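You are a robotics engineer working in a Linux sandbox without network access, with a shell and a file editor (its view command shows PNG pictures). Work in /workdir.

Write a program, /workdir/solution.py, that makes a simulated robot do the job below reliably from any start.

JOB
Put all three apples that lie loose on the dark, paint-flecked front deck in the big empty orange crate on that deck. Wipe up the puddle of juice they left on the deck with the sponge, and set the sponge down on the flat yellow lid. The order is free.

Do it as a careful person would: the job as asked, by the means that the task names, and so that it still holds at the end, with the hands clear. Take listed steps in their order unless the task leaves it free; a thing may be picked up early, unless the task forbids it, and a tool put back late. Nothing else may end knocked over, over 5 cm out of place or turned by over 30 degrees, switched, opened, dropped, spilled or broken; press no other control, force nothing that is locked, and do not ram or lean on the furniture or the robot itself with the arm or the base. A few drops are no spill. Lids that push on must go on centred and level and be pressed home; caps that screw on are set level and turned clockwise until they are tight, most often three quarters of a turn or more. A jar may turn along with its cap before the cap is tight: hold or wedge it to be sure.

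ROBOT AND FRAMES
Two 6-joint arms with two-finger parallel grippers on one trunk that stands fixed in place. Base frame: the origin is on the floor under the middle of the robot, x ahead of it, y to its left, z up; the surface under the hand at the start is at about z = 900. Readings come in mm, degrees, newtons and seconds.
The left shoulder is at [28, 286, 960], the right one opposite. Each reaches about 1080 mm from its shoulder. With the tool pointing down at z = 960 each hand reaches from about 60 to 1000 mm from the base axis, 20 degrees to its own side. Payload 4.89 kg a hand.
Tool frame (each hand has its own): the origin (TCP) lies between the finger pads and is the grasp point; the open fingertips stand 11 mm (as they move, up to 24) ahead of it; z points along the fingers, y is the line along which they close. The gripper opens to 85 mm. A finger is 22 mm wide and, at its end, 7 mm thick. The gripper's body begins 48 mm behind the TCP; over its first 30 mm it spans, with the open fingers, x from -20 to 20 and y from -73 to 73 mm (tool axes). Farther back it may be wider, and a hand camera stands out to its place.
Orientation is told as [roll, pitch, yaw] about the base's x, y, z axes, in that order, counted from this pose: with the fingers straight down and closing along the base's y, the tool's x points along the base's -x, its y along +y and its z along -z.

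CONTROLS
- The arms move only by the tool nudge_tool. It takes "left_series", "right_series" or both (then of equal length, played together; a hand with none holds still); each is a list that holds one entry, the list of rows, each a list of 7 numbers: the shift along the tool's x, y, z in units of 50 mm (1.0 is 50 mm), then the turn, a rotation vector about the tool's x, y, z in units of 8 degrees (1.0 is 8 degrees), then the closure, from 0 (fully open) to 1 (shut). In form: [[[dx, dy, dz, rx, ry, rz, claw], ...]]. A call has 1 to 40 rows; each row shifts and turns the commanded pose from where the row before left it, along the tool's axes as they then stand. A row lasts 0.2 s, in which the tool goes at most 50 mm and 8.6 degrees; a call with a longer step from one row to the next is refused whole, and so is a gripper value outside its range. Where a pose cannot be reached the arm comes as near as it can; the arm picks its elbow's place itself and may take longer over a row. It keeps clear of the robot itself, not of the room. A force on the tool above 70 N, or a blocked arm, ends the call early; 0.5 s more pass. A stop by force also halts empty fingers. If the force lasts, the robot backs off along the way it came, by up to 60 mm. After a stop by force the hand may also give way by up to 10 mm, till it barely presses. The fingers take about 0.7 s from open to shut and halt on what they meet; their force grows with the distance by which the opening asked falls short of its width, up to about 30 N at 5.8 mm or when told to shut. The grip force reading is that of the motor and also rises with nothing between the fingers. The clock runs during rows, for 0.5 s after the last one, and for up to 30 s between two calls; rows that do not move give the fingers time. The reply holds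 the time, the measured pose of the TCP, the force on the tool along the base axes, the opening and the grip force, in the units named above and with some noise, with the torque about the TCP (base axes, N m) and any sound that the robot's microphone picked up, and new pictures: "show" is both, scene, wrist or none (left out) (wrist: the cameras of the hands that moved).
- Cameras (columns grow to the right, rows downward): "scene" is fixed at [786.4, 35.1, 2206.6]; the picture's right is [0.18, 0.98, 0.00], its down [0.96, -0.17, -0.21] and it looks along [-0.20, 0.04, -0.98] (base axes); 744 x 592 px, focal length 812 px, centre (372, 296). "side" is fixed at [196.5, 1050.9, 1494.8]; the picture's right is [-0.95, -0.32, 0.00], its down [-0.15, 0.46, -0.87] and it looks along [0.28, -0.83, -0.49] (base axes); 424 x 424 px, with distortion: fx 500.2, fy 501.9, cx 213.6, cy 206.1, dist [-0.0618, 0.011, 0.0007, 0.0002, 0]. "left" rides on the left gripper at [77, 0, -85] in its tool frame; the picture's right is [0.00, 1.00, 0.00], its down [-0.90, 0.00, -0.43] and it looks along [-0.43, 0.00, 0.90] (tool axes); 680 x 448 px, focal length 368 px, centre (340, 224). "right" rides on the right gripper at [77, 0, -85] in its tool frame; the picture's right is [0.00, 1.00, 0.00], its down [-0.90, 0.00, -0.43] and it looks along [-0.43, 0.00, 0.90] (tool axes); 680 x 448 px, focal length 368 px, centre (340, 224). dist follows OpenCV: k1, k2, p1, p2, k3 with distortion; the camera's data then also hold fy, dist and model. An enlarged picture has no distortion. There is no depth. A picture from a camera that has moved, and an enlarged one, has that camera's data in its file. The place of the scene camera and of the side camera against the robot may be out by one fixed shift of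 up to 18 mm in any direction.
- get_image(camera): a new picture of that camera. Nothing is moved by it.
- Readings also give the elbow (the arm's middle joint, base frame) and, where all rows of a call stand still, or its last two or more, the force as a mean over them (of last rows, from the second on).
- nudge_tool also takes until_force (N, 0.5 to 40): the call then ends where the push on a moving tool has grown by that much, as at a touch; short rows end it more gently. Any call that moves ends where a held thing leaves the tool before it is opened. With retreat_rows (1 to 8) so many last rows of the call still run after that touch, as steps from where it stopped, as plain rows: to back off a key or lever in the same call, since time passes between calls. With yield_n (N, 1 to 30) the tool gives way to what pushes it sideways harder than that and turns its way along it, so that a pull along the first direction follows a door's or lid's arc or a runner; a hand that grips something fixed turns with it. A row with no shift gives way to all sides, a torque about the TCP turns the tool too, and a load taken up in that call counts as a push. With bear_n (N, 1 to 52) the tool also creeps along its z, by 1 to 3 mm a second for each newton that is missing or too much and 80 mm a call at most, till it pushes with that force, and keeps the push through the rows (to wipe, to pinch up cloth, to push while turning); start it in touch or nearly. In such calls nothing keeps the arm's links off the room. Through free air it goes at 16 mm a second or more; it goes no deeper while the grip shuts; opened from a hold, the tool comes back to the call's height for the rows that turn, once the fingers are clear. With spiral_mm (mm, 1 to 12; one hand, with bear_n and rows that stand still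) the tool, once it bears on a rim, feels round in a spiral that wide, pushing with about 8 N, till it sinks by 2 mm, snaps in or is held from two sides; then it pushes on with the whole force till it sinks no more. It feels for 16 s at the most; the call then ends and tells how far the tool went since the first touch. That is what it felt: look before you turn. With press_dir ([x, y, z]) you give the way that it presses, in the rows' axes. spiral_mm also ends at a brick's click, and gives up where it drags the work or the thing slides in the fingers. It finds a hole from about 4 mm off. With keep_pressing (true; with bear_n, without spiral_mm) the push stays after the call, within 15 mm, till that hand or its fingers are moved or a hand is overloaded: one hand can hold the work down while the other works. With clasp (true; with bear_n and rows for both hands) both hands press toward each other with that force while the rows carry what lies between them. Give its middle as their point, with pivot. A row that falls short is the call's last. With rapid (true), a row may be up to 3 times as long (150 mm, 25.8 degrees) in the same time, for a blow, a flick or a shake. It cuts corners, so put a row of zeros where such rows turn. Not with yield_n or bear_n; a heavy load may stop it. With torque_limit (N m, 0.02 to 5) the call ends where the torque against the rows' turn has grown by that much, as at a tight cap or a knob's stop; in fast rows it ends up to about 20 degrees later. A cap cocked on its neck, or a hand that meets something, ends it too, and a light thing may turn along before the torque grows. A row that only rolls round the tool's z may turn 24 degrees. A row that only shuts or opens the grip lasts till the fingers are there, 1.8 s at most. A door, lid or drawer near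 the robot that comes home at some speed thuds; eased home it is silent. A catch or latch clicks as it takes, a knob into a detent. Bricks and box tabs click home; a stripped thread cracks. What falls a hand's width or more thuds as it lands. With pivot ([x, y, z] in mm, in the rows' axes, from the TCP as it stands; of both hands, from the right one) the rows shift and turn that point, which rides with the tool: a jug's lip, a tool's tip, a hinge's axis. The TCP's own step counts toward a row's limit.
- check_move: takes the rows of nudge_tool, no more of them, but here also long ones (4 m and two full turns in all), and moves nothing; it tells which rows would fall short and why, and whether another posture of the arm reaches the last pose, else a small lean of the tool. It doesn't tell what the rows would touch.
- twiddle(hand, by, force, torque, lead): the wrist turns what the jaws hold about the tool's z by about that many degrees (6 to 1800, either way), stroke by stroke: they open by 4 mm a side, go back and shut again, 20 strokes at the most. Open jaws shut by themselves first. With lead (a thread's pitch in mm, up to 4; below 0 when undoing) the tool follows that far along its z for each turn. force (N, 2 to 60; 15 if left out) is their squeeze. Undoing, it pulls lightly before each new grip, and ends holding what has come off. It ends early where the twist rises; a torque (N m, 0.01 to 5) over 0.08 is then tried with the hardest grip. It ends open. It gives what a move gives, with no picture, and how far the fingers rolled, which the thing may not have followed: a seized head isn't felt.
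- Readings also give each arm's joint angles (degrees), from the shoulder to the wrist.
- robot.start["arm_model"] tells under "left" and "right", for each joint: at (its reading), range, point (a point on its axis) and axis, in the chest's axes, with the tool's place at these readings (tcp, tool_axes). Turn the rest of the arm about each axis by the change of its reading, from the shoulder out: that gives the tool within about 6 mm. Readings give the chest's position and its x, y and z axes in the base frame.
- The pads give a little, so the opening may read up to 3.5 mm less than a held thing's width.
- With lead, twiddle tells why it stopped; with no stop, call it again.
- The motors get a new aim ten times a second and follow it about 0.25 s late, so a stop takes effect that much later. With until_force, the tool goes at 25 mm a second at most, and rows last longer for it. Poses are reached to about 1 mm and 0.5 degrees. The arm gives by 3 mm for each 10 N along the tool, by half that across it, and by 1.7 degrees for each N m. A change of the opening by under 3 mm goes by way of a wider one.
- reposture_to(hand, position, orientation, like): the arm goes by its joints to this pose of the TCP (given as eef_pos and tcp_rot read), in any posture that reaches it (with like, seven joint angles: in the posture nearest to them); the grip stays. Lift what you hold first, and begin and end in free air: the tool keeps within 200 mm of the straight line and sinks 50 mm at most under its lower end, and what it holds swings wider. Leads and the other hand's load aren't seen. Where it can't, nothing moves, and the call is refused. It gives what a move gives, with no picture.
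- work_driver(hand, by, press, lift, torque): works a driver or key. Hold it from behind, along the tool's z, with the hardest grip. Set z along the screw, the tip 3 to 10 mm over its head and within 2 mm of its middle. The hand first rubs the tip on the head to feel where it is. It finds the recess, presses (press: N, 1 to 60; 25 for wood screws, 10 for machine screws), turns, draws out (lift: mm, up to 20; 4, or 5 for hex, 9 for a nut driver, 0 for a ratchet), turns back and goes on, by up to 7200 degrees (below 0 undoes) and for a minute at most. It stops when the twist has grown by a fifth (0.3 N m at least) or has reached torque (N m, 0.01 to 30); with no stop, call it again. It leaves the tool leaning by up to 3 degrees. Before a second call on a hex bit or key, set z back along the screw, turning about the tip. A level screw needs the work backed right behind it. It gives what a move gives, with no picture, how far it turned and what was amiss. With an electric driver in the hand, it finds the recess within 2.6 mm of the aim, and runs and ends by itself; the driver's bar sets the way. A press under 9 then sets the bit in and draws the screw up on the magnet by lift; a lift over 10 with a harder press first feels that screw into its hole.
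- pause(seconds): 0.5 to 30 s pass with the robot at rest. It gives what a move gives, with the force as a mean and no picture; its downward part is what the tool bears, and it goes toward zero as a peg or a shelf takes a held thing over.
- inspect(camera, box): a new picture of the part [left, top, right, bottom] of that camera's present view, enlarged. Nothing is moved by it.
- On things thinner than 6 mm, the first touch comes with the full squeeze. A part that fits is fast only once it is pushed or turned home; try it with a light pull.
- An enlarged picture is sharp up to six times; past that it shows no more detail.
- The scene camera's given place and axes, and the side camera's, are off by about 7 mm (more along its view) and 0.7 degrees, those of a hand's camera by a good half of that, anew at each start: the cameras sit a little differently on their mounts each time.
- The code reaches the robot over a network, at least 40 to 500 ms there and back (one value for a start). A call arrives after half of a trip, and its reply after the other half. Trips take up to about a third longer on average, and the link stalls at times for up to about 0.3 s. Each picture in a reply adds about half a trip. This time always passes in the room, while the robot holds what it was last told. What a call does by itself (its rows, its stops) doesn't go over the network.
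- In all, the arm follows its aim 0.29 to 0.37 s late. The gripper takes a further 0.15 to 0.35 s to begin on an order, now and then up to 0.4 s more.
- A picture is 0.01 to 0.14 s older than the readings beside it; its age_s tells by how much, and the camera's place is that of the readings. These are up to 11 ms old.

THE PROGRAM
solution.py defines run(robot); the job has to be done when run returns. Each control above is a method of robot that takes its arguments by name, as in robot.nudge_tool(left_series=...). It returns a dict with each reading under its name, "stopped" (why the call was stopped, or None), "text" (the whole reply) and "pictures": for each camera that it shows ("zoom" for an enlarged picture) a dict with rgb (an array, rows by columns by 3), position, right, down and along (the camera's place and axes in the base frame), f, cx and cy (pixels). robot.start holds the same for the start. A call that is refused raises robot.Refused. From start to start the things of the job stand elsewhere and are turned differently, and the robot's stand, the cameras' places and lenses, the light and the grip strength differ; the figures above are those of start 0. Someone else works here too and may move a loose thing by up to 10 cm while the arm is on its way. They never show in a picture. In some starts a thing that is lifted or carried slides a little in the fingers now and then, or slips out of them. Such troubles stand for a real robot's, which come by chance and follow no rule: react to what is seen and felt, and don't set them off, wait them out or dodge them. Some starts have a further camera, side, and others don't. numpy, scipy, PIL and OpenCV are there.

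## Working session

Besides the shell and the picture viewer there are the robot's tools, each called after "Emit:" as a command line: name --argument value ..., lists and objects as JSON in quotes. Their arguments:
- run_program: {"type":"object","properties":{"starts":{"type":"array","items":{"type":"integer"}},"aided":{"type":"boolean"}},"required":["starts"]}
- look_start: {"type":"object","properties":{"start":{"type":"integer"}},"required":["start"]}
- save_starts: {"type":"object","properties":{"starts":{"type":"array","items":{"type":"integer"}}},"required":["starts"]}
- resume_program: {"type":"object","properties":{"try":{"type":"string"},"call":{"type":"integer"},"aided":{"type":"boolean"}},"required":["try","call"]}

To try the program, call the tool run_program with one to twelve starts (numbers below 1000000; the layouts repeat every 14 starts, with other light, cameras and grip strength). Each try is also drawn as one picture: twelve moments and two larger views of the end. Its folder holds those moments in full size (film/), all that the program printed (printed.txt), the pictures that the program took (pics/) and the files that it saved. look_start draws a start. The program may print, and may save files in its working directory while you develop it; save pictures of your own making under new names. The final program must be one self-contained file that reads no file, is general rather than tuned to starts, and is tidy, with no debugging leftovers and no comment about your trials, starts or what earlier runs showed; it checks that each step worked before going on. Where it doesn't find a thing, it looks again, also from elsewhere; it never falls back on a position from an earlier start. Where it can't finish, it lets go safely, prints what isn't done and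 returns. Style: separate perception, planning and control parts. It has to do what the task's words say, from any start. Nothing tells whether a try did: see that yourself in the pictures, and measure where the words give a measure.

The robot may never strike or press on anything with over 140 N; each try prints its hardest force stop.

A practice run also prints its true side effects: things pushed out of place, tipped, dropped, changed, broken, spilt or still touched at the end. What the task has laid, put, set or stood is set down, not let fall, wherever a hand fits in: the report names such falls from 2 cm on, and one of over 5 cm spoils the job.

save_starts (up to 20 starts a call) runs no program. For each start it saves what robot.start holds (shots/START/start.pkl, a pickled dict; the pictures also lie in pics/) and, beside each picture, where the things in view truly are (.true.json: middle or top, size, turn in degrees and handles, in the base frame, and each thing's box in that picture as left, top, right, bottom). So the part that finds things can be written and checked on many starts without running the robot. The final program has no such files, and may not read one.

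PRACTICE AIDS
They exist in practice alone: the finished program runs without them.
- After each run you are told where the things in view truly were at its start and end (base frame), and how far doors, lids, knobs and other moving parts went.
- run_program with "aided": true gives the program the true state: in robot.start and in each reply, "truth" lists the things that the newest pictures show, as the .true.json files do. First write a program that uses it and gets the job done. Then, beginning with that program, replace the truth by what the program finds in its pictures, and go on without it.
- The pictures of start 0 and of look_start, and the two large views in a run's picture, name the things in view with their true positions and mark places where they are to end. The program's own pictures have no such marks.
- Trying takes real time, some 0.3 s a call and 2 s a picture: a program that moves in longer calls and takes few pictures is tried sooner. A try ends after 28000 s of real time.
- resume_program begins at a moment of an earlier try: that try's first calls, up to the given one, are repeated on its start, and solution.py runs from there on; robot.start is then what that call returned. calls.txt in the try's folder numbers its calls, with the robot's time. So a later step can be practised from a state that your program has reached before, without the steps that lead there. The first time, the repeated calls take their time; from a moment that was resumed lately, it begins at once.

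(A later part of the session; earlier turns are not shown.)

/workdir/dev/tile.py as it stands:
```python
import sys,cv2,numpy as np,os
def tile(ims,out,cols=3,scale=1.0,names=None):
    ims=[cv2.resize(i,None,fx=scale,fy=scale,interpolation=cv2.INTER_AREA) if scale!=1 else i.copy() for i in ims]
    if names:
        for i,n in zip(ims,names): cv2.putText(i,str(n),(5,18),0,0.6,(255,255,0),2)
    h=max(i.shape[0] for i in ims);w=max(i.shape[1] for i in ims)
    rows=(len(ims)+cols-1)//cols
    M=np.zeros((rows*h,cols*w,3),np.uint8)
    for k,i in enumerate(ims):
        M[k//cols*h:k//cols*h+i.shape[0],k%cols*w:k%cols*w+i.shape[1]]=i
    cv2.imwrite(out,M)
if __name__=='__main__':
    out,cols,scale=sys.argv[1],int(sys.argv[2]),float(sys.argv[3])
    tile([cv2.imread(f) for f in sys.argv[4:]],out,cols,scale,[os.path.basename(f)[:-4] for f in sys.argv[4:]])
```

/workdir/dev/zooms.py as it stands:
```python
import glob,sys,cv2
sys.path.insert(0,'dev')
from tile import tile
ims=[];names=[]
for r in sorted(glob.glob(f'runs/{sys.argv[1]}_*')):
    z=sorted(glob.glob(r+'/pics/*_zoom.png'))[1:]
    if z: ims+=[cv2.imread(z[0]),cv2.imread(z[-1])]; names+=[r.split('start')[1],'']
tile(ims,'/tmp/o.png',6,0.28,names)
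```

View /tmp/z.png

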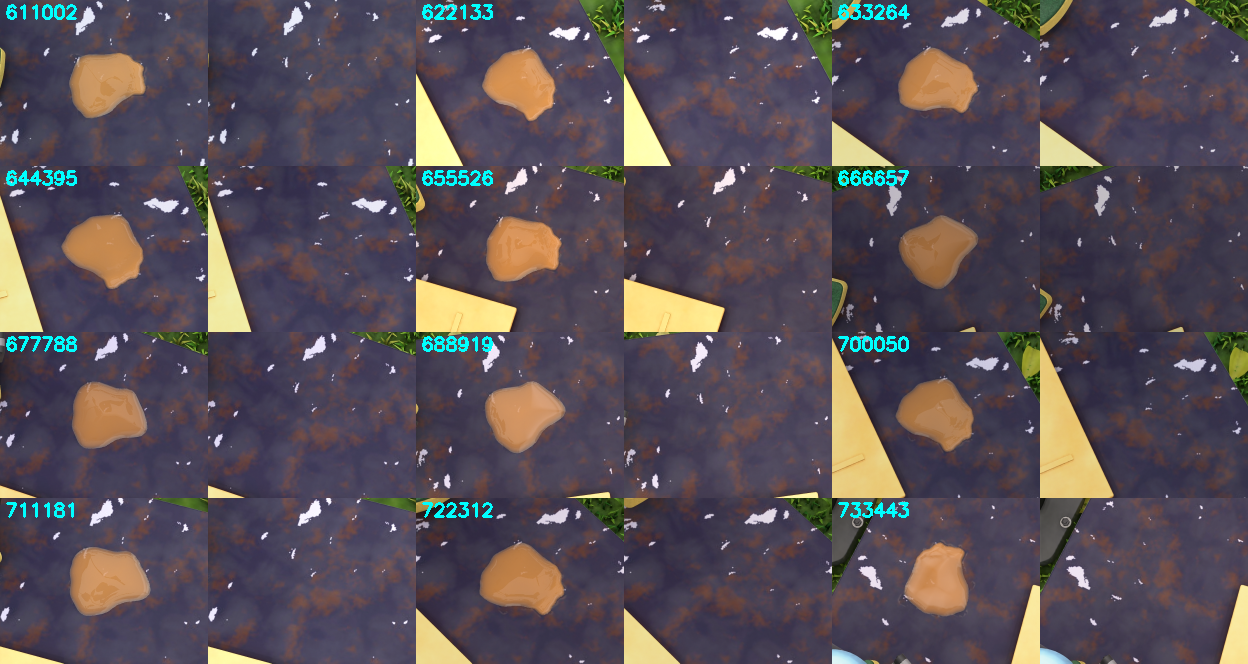

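View /tmp/o.png

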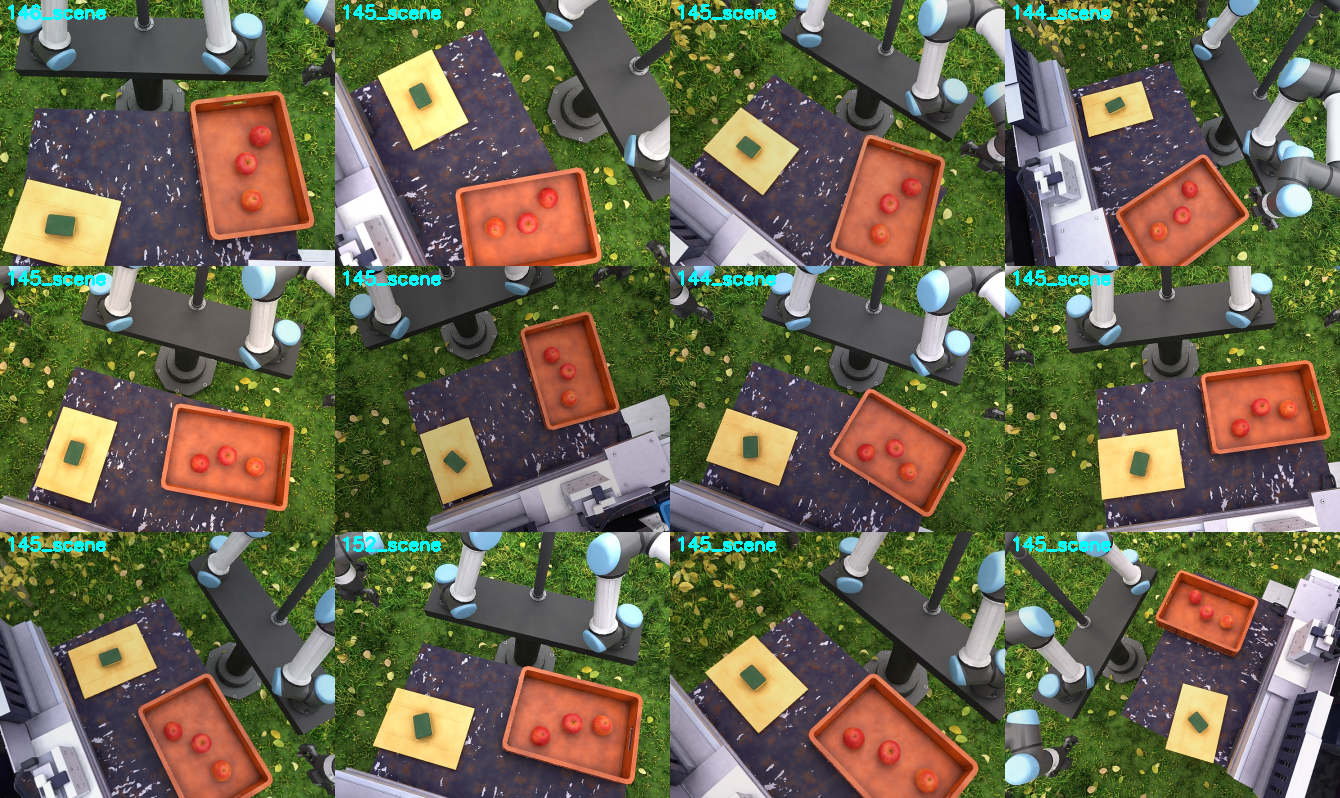

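Emit:
run_program --starts '[744574,755705,766838,777969,789100,800231,811362,822493,833624,844755,855889,867019]'

```text
start 744574: the program ran to its end; ended at 261 s after 119 calls; force stops 0; side effects: none; picture: runs/023_start744574/film.png
truly, at the start (base frame, mm): apple middle [469.0, 36.0, 938.0], turned -156.0 degrees; crate middle [613.0, 391.0, 950.0], turned -84.0 degrees; apple middle [627.0, 0.0, 936.0], turned 90.0 degrees; apple middle [745.0, 26.0, 936.0], turned 117.0 degrees; sponge middle [558.0, -352.0, 916.0]; crate lid middle [824.0, -258.0, 907.0], turned 87.0 degrees
truly, at the end (base frame, mm): apple middle [610.0, 393.0, 945.0], turned -157.0 degrees; crate middle [613.0, 391.0, 950.0], turned -84.0 degrees; apple middle [697.0, 301.0, 943.0], turned 60.0 degrees; apple middle [675.0, 498.0, 943.0], turned 93.0 degrees; sponge middle [824.0, -256.0, 930.0]; crate lid middle [824.0, -258.0, 907.0], turned 87.0 degrees
an apple is set down in the crate
an apple is set down in the crate
an apple is set down in the crate
a round of wiping took juice off 6991 mm2
a round of wiping took juice off 6872 mm2
a round of wiping took juice off 0 mm2
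the sponge is set down on the lid
the job is done

start 755705: the program ran to its end; ended at 280 s after 120 calls; force stops 0; side effects: none; picture: runs/023_start755705/film.png
truly, at the start (base frame, mm): apple middle [503.0, 32.0, 938.0], turned 4.0 degrees; crate middle [625.0, 372.0, 950.0], turned 90.0 degrees; apple middle [627.0, 50.0, 936.0], turned 90.0 degrees; apple middle [769.0, 60.0, 936.0], turned 90.0 degrees; sponge middle [598.0, -290.0, 916.0]; crate lid middle [790.0, -180.0, 907.0], turned 90.0 degrees
truly, at the end (base frame, mm): apple middle [623.0, 371.0, 945.0], turned 4.0 degrees; crate middle [625.0, 372.0, 950.0], turned 90.0 degrees; apple middle [600.0, 498.0, 943.0], turned 90.0 degrees; apple middle [701.0, 271.0, 943.0], turned 30.0 degrees; sponge middle [791.0, -180.0, 930.0]; crate lid middle [790.0, -180.0, 907.0], turned 90.0 degrees
an apple is set down in the crate
an apple is set down in the crate
an apple is set down in the crate
a round of wiping took juice off 7048 mm2
a round of wiping took juice off 6723 mm2
a round of wiping took juice off 0 mm2
the sponge is set down on the lid
the job is done

start 766838: the program ran to its end; ended at 291 s after 120 calls; force stops 0; side effects: none; picture: runs/023_start766838/film.png
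truly, at the start (base frame, mm): apple middle [500.0, 49.0, 938.0], turned 90.0 degrees; crate middle [639.0, 446.0, 950.0], turned -163.0 degrees; apple middle [624.0, 86.0, 936.0], turned 91.0 degrees; apple middle [745.0, 73.0, 936.0], turned 169.0 degrees; sponge middle [595.0, -279.0, 916.0]; crate lid middle [790.0, -180.0, 907.0], turned 90.0 degrees
truly, at the end (base frame, mm): apple middle [637.0, 448.0, 945.0], turned 89.0 degrees; crate middle [639.0, 446.0, 950.0], turned -163.0 degrees; apple middle [756.0, 485.0, 943.0], turned 91.0 degrees; apple middle [519.0, 412.0, 943.0], turned -131.0 degrees; sponge middle [790.0, -182.0, 930.0]; crate lid middle [790.0, -180.0, 907.0], turned 90.0 degrees
an apple is set down in the crate
an apple is set down in the crate
an apple is set down in the crate
a round of wiping took juice off 6992 mm2
a round of wiping took juice off 6207 mm2
a round of wiping took juice off 0 mm2
the sponge is set down on the lid
the job is done

start 777969: the program ran to its end; ended at 272 s after 119 calls; force stops 0; side effects: none; picture: runs/023_start777969/film.png
truly, at the start (base frame, mm): apple middle [466.0, 73.0, 938.0], turned 79.0 degrees; crate middle [634.0, 505.0, 950.0], turned 14.0 degrees; apple middle [612.0, 56.0, 936.0], turned -160.0 degrees; apple middle [719.0, 60.0, 936.0], turned 90.0 degrees; sponge middle [427.0, -283.0, 916.0]; crate lid middle [771.0, -143.0, 907.0], turned 178.0 degrees
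truly, at the end (base frame, mm): apple middle [635.0, 505.0, 945.0], turned 78.0 degrees; crate middle [634.0, 505.0, 950.0], turned 14.0 degrees; apple middle [742.0, 478.0, 943.0], turned -159.0 degrees; apple middle [554.0, 408.0, 943.0], turned 0.0 degrees; sponge middle [772.0, -143.0, 930.0]; crate lid middle [771.0, -143.0, 907.0], turned 178.0 degrees
an apple is set down in the crate
an apple is set down in the crate
an apple is set down in the crate
a round of wiping took juice off 7075 mm2
a round of wiping took juice off 6458 mm2
a round of wiping took juice off 0 mm2
the sponge is set down on the lid
the job is done

start 789100: the program ran to its end; ended at 267 s after 119 calls; force stops 0; side effects: none; picture: runs/023_start789100/film.png
truly, at the start (base frame, mm): apple middle [500.0, -51.0, 938.0], turned 90.0 degrees; crate middle [632.0, 304.0, 950.0], turned 96.0 degrees; apple middle [642.0, -23.0, 936.0], turned -167.0 degrees; apple middle [794.0, -37.0, 936.0], turned -15.0 degrees; sponge middle [491.0, -396.0, 916.0]; crate lid middle [799.0, -305.0, 907.0], turned 0.0 degrees
truly, at the end (base frame, mm): apple middle [630.0, 307.0, 945.0], turned 93.0 degrees; crate middle [632.0, 304.0, 950.0], turned 96.0 degrees; apple middle [594.0, 429.0, 943.0], turned -168.0 degrees; apple middle [693.0, 213.0, 943.0], turned 15.0 degrees; sponge middle [801.0, -306.0, 930.0]; crate lid middle [799.0, -305.0, 907.0], turned 0.0 degrees
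an apple is set down in the crate
an apple is set down in the crate
an apple is set down in the crate
a round of wiping took juice off 7097 mm2
a round of wiping took juice off 5859 mm2
a round of wiping took juice off 0 mm2
the sponge is set down on the lid
the job is done

start 800231: the program ran to its end; ended at 255 s after 120 calls; force stops 0; side effects: none; picture: runs/023_start800231/film.png
truly, at the start (base frame, mm): apple middle [528.0, 34.0, 938.0], turned -51.0 degrees; crate middle [665.0, 384.0, 950.0], turned -5.0 degrees; apple middle [667.0, 27.0, 936.0], turned 49.0 degrees; apple middle [788.0, 11.0, 936.0], turned 180.0 degrees; sponge middle [553.0, -284.0, 916.0]; crate lid middle [885.0, -263.0, 907.0], turned 0.0 degrees
truly, at the end (base frame, mm): apple middle [666.0, 383.0, 945.0], turned -50.0 degrees; crate middle [665.0, 384.0, 950.0], turned -5.0 degrees; apple middle [793.0, 399.0, 943.0], turned 48.0 degrees; apple middle [544.0, 395.0, 943.0], turned 120.0 degrees; sponge middle [883.0, -270.0, 930.0]; crate lid middle [885.0, -263.0, 907.0], turned 0.0 degrees
an apple is set down in the crate
an apple is set down in the crate
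an apple is set down in the crate
a round of wiping took juice off 7191 mm2
a round of wiping took juice off 7203 mm2
a round of wiping took juice off 0 mm2
the sponge is set down on the lid
the job is done

start 811362: the program ran to its end; ended at 286 s after 119 calls; force stops 0; side effects: none; picture: runs/023_start811362/film.png
truly, at the start (base frame, mm): apple middle [484.0, -50.0, 938.0], turned 155.0 degrees; crate middle [601.0, 319.0, 950.0], turned -101.0 degrees; apple middle [606.0, -35.0, 936.0], turned 63.0 degrees; apple middle [736.0, -46.0, 936.0], turned -110.0 degrees; sponge middle [472.0, -327.0, 916.0]; crate lid middle [806.0, -291.0, 907.0], turned 92.0 degrees
truly, at the end (base frame, mm): apple middle [601.0, 320.0, 945.0], turned 155.0 degrees; crate middle [601.0, 319.0, 950.0], turned -101.0 degrees; apple middle [624.0, 442.0, 943.0], turned 93.0 degrees; apple middle [654.0, 209.0, 943.0], turned -140.0 degrees; sponge middle [807.0, -292.0, 930.0]; crate lid middle [806.0, -291.0, 907.0], turned 92.0 degrees
an apple is set down in the crate
an apple is set down in the crate
an apple is set down in the crate
a round of wiping took juice off 7233 mm2
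a round of wiping took juice off 6709 mm2
a round of wiping took juice off 0 mm2
the sponge is set down on the lid
the job is done

start 822493: the program ran to its end; ended at 305 s after 122 calls; force stops 0; side effects: none; picture: runs/023_start822493/film.png
truly, at the start (base frame, mm): apple middle [510.0, -24.0, 938.0], turned 5.0 degrees; crate middle [625.0, 322.0, 950.0], turned 90.0 degrees; apple middle [650.0, 13.0, 936.0], turned 163.0 degrees; apple middle [769.0, 10.0, 936.0], turned 90.0 degrees; sponge middle [543.0, -271.0, 916.0]; crate lid middle [790.0, -230.0, 907.0], turned 90.0 degrees
truly, at the end (base frame, mm): apple middle [625.0, 323.0, 945.0], turned 5.0 degrees; crate middle [625.0, 322.0, 950.0], turned 90.0 degrees; apple middle [651.0, 449.0, 943.0], turned 163.0 degrees; apple middle [700.0, 222.0, 943.0], turned 30.0 degrees; sponge middle [792.0, -231.0, 930.0]; crate lid middle [790.0, -230.0, 907.0], turned 90.0 degrees
an apple is set down in the crate
an apple is set down in the crate
an apple is set down in the crate
a round of wiping took juice off 7248 mm2
a round of wiping took juice off 5592 mm2
a round of wiping took juice off 0 mm2
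the sponge is set down on the lid
the job is done

start 833624: the program ran to its end; ended at 259 s after 119 calls; force stops 0; side effects: none; picture: runs/023_start833624/film.png
truly, at the start (base frame, mm): apple middle [514.0, 52.0, 938.0], turned -100.0 degrees; crate middle [625.0, 372.0, 950.0], turned 90.0 degrees; apple middle [627.0, 50.0, 936.0], turned 90.0 degrees; apple middle [769.0, 60.0, 936.0], turned 90.0 degrees; sponge middle [519.0, -241.0, 916.0]; crate lid middle [801.0, -154.0, 907.0], turned 177.0 degrees
truly, at the end (base frame, mm): apple middle [618.0, 363.0, 945.0], turned -97.0 degrees; crate middle [625.0, 372.0, 950.0], turned 90.0 degrees; apple middle [600.0, 494.0, 943.0], turned 96.0 degrees; apple middle [699.0, 272.0, 943.0], turned 30.0 degrees; sponge middle [800.0, -152.0, 930.0]; crate lid middle [801.0, -154.0, 907.0], turned 177.0 degrees
an apple is set down in the crate
an apple is set down in the crate
an apple is set down in the crate
a round of wiping took juice off 7069 mm2
a round of wiping took juice off 6022 mm2
a round of wiping took juice off 0 mm2
the sponge is set down on the lid
the job is done

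start 844755: the program ran to its end; ended at 263 s after 126 calls; force stops 0; side effects: none; picture: runs/023_start844755/film.png
truly, at the start (base frame, mm): apple middle [446.0, -75.0, 938.0], turned -6.0 degrees; crate middle [575.0, 272.0, 950.0], turned 90.0 degrees; apple middle [578.0, -50.0, 936.0], turned 90.0 degrees; apple middle [701.0, -55.0, 936.0], turned 91.0 degrees; sponge middle [425.0, -345.0, 916.0]; crate lid middle [739.0, -299.0, 907.0], turned -90.0 degrees
truly, at the end (base frame, mm): apple middle [576.0, 271.0, 945.0], turned -6.0 degrees; crate middle [575.0, 272.0, 950.0], turned 90.0 degrees; apple middle [550.0, 397.0, 943.0], turned 92.0 degrees; apple middle [651.0, 170.0, 943.0], turned 31.0 degrees; sponge middle [741.0, -301.0, 930.0]; crate lid middle [739.0, -299.0, 907.0], turned -90.0 degrees
an apple is set down in the crate
an apple is set down in the crate
an apple is set down in the crate
a round of wiping took juice off 7168 mm2
a round of wiping took juice off 7296 mm2
a round of wiping took juice off 0 mm2
the sponge is set down on the lid
the job is done

start 855889: the program ran to its end; ended at 258 s after 120 calls; force stops 0; side effects: none; picture: runs/023_start855889/film.png
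truly, at the start (base frame, mm): apple middle [503.0, 32.0, 938.0], turned 4.0 degrees; crate middle [625.0, 372.0, 950.0], turned 90.0 degrees; apple middle [627.0, 50.0, 936.0], turned 90.0 degrees; apple middle [769.0, 60.0, 936.0], turned 90.0 degrees; sponge middle [598.0, -290.0, 916.0]; crate lid middle [790.0, -180.0, 907.0], turned 90.0 degrees
truly, at the end (base frame, mm): apple middle [627.0, 379.0, 945.0], turned 4.0 degrees; crate middle [625.0, 372.0, 950.0], turned 90.0 degrees; apple middle [699.0, 278.0, 943.0], turned 30.0 degrees; apple middle [599.0, 501.0, 943.0], turned 90.0 degrees; sponge middle [790.0, -178.0, 930.0]; crate lid middle [790.0, -180.0, 907.0], turned 90.0 degrees
an apple is set down in the crate
an apple is set down in the crate
an apple is set down in the crate
a round of wiping took juice off 7029 mm2
a round of wiping took juice off 6411 mm2
a round of wiping took juice off 0 mm2
the sponge is set down on the lid
the job is done

start 867019: the program ran to its end; ended at 243 s after 120 calls; force stops 0; side effects: none; picture: runs/023_start867019/film.png
truly, at the start (base frame, mm): apple middle [503.0, 32.0, 938.0], turned 4.0 degrees; crate middle [625.0, 372.0, 950.0], turned 90.0 degrees; apple middle [627.0, 50.0, 936.0], turned 90.0 degrees; apple middle [769.0, 60.0, 936.0], turned 90.0 degrees; sponge middle [598.0, -290.0, 916.0]; crate lid middle [790.0, -180.0, 907.0], turned 90.0 degrees
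truly, at the end (base frame, mm): apple middle [623.0, 372.0, 945.0], turned 5.0 degrees; crate middle [625.0, 372.0, 950.0], turned 90.0 degrees; apple middle [599.0, 499.0, 943.0], turned 90.0 degrees; apple middle [701.0, 272.0, 943.0], turned 31.0 degrees; sponge middle [790.0, -181.0, 930.0]; crate lid middle [790.0, -180.0, 907.0], turned 90.0 degrees
an apple is set down in the crate
an apple is set down in the crate
an apple is set down in the crate
a round of wiping took juice off 6948 mm2
a round of wiping took juice off 6920 mm2
a round of wiping took juice off 0 mm2
the sponge is set down on the lid
the job is done
```

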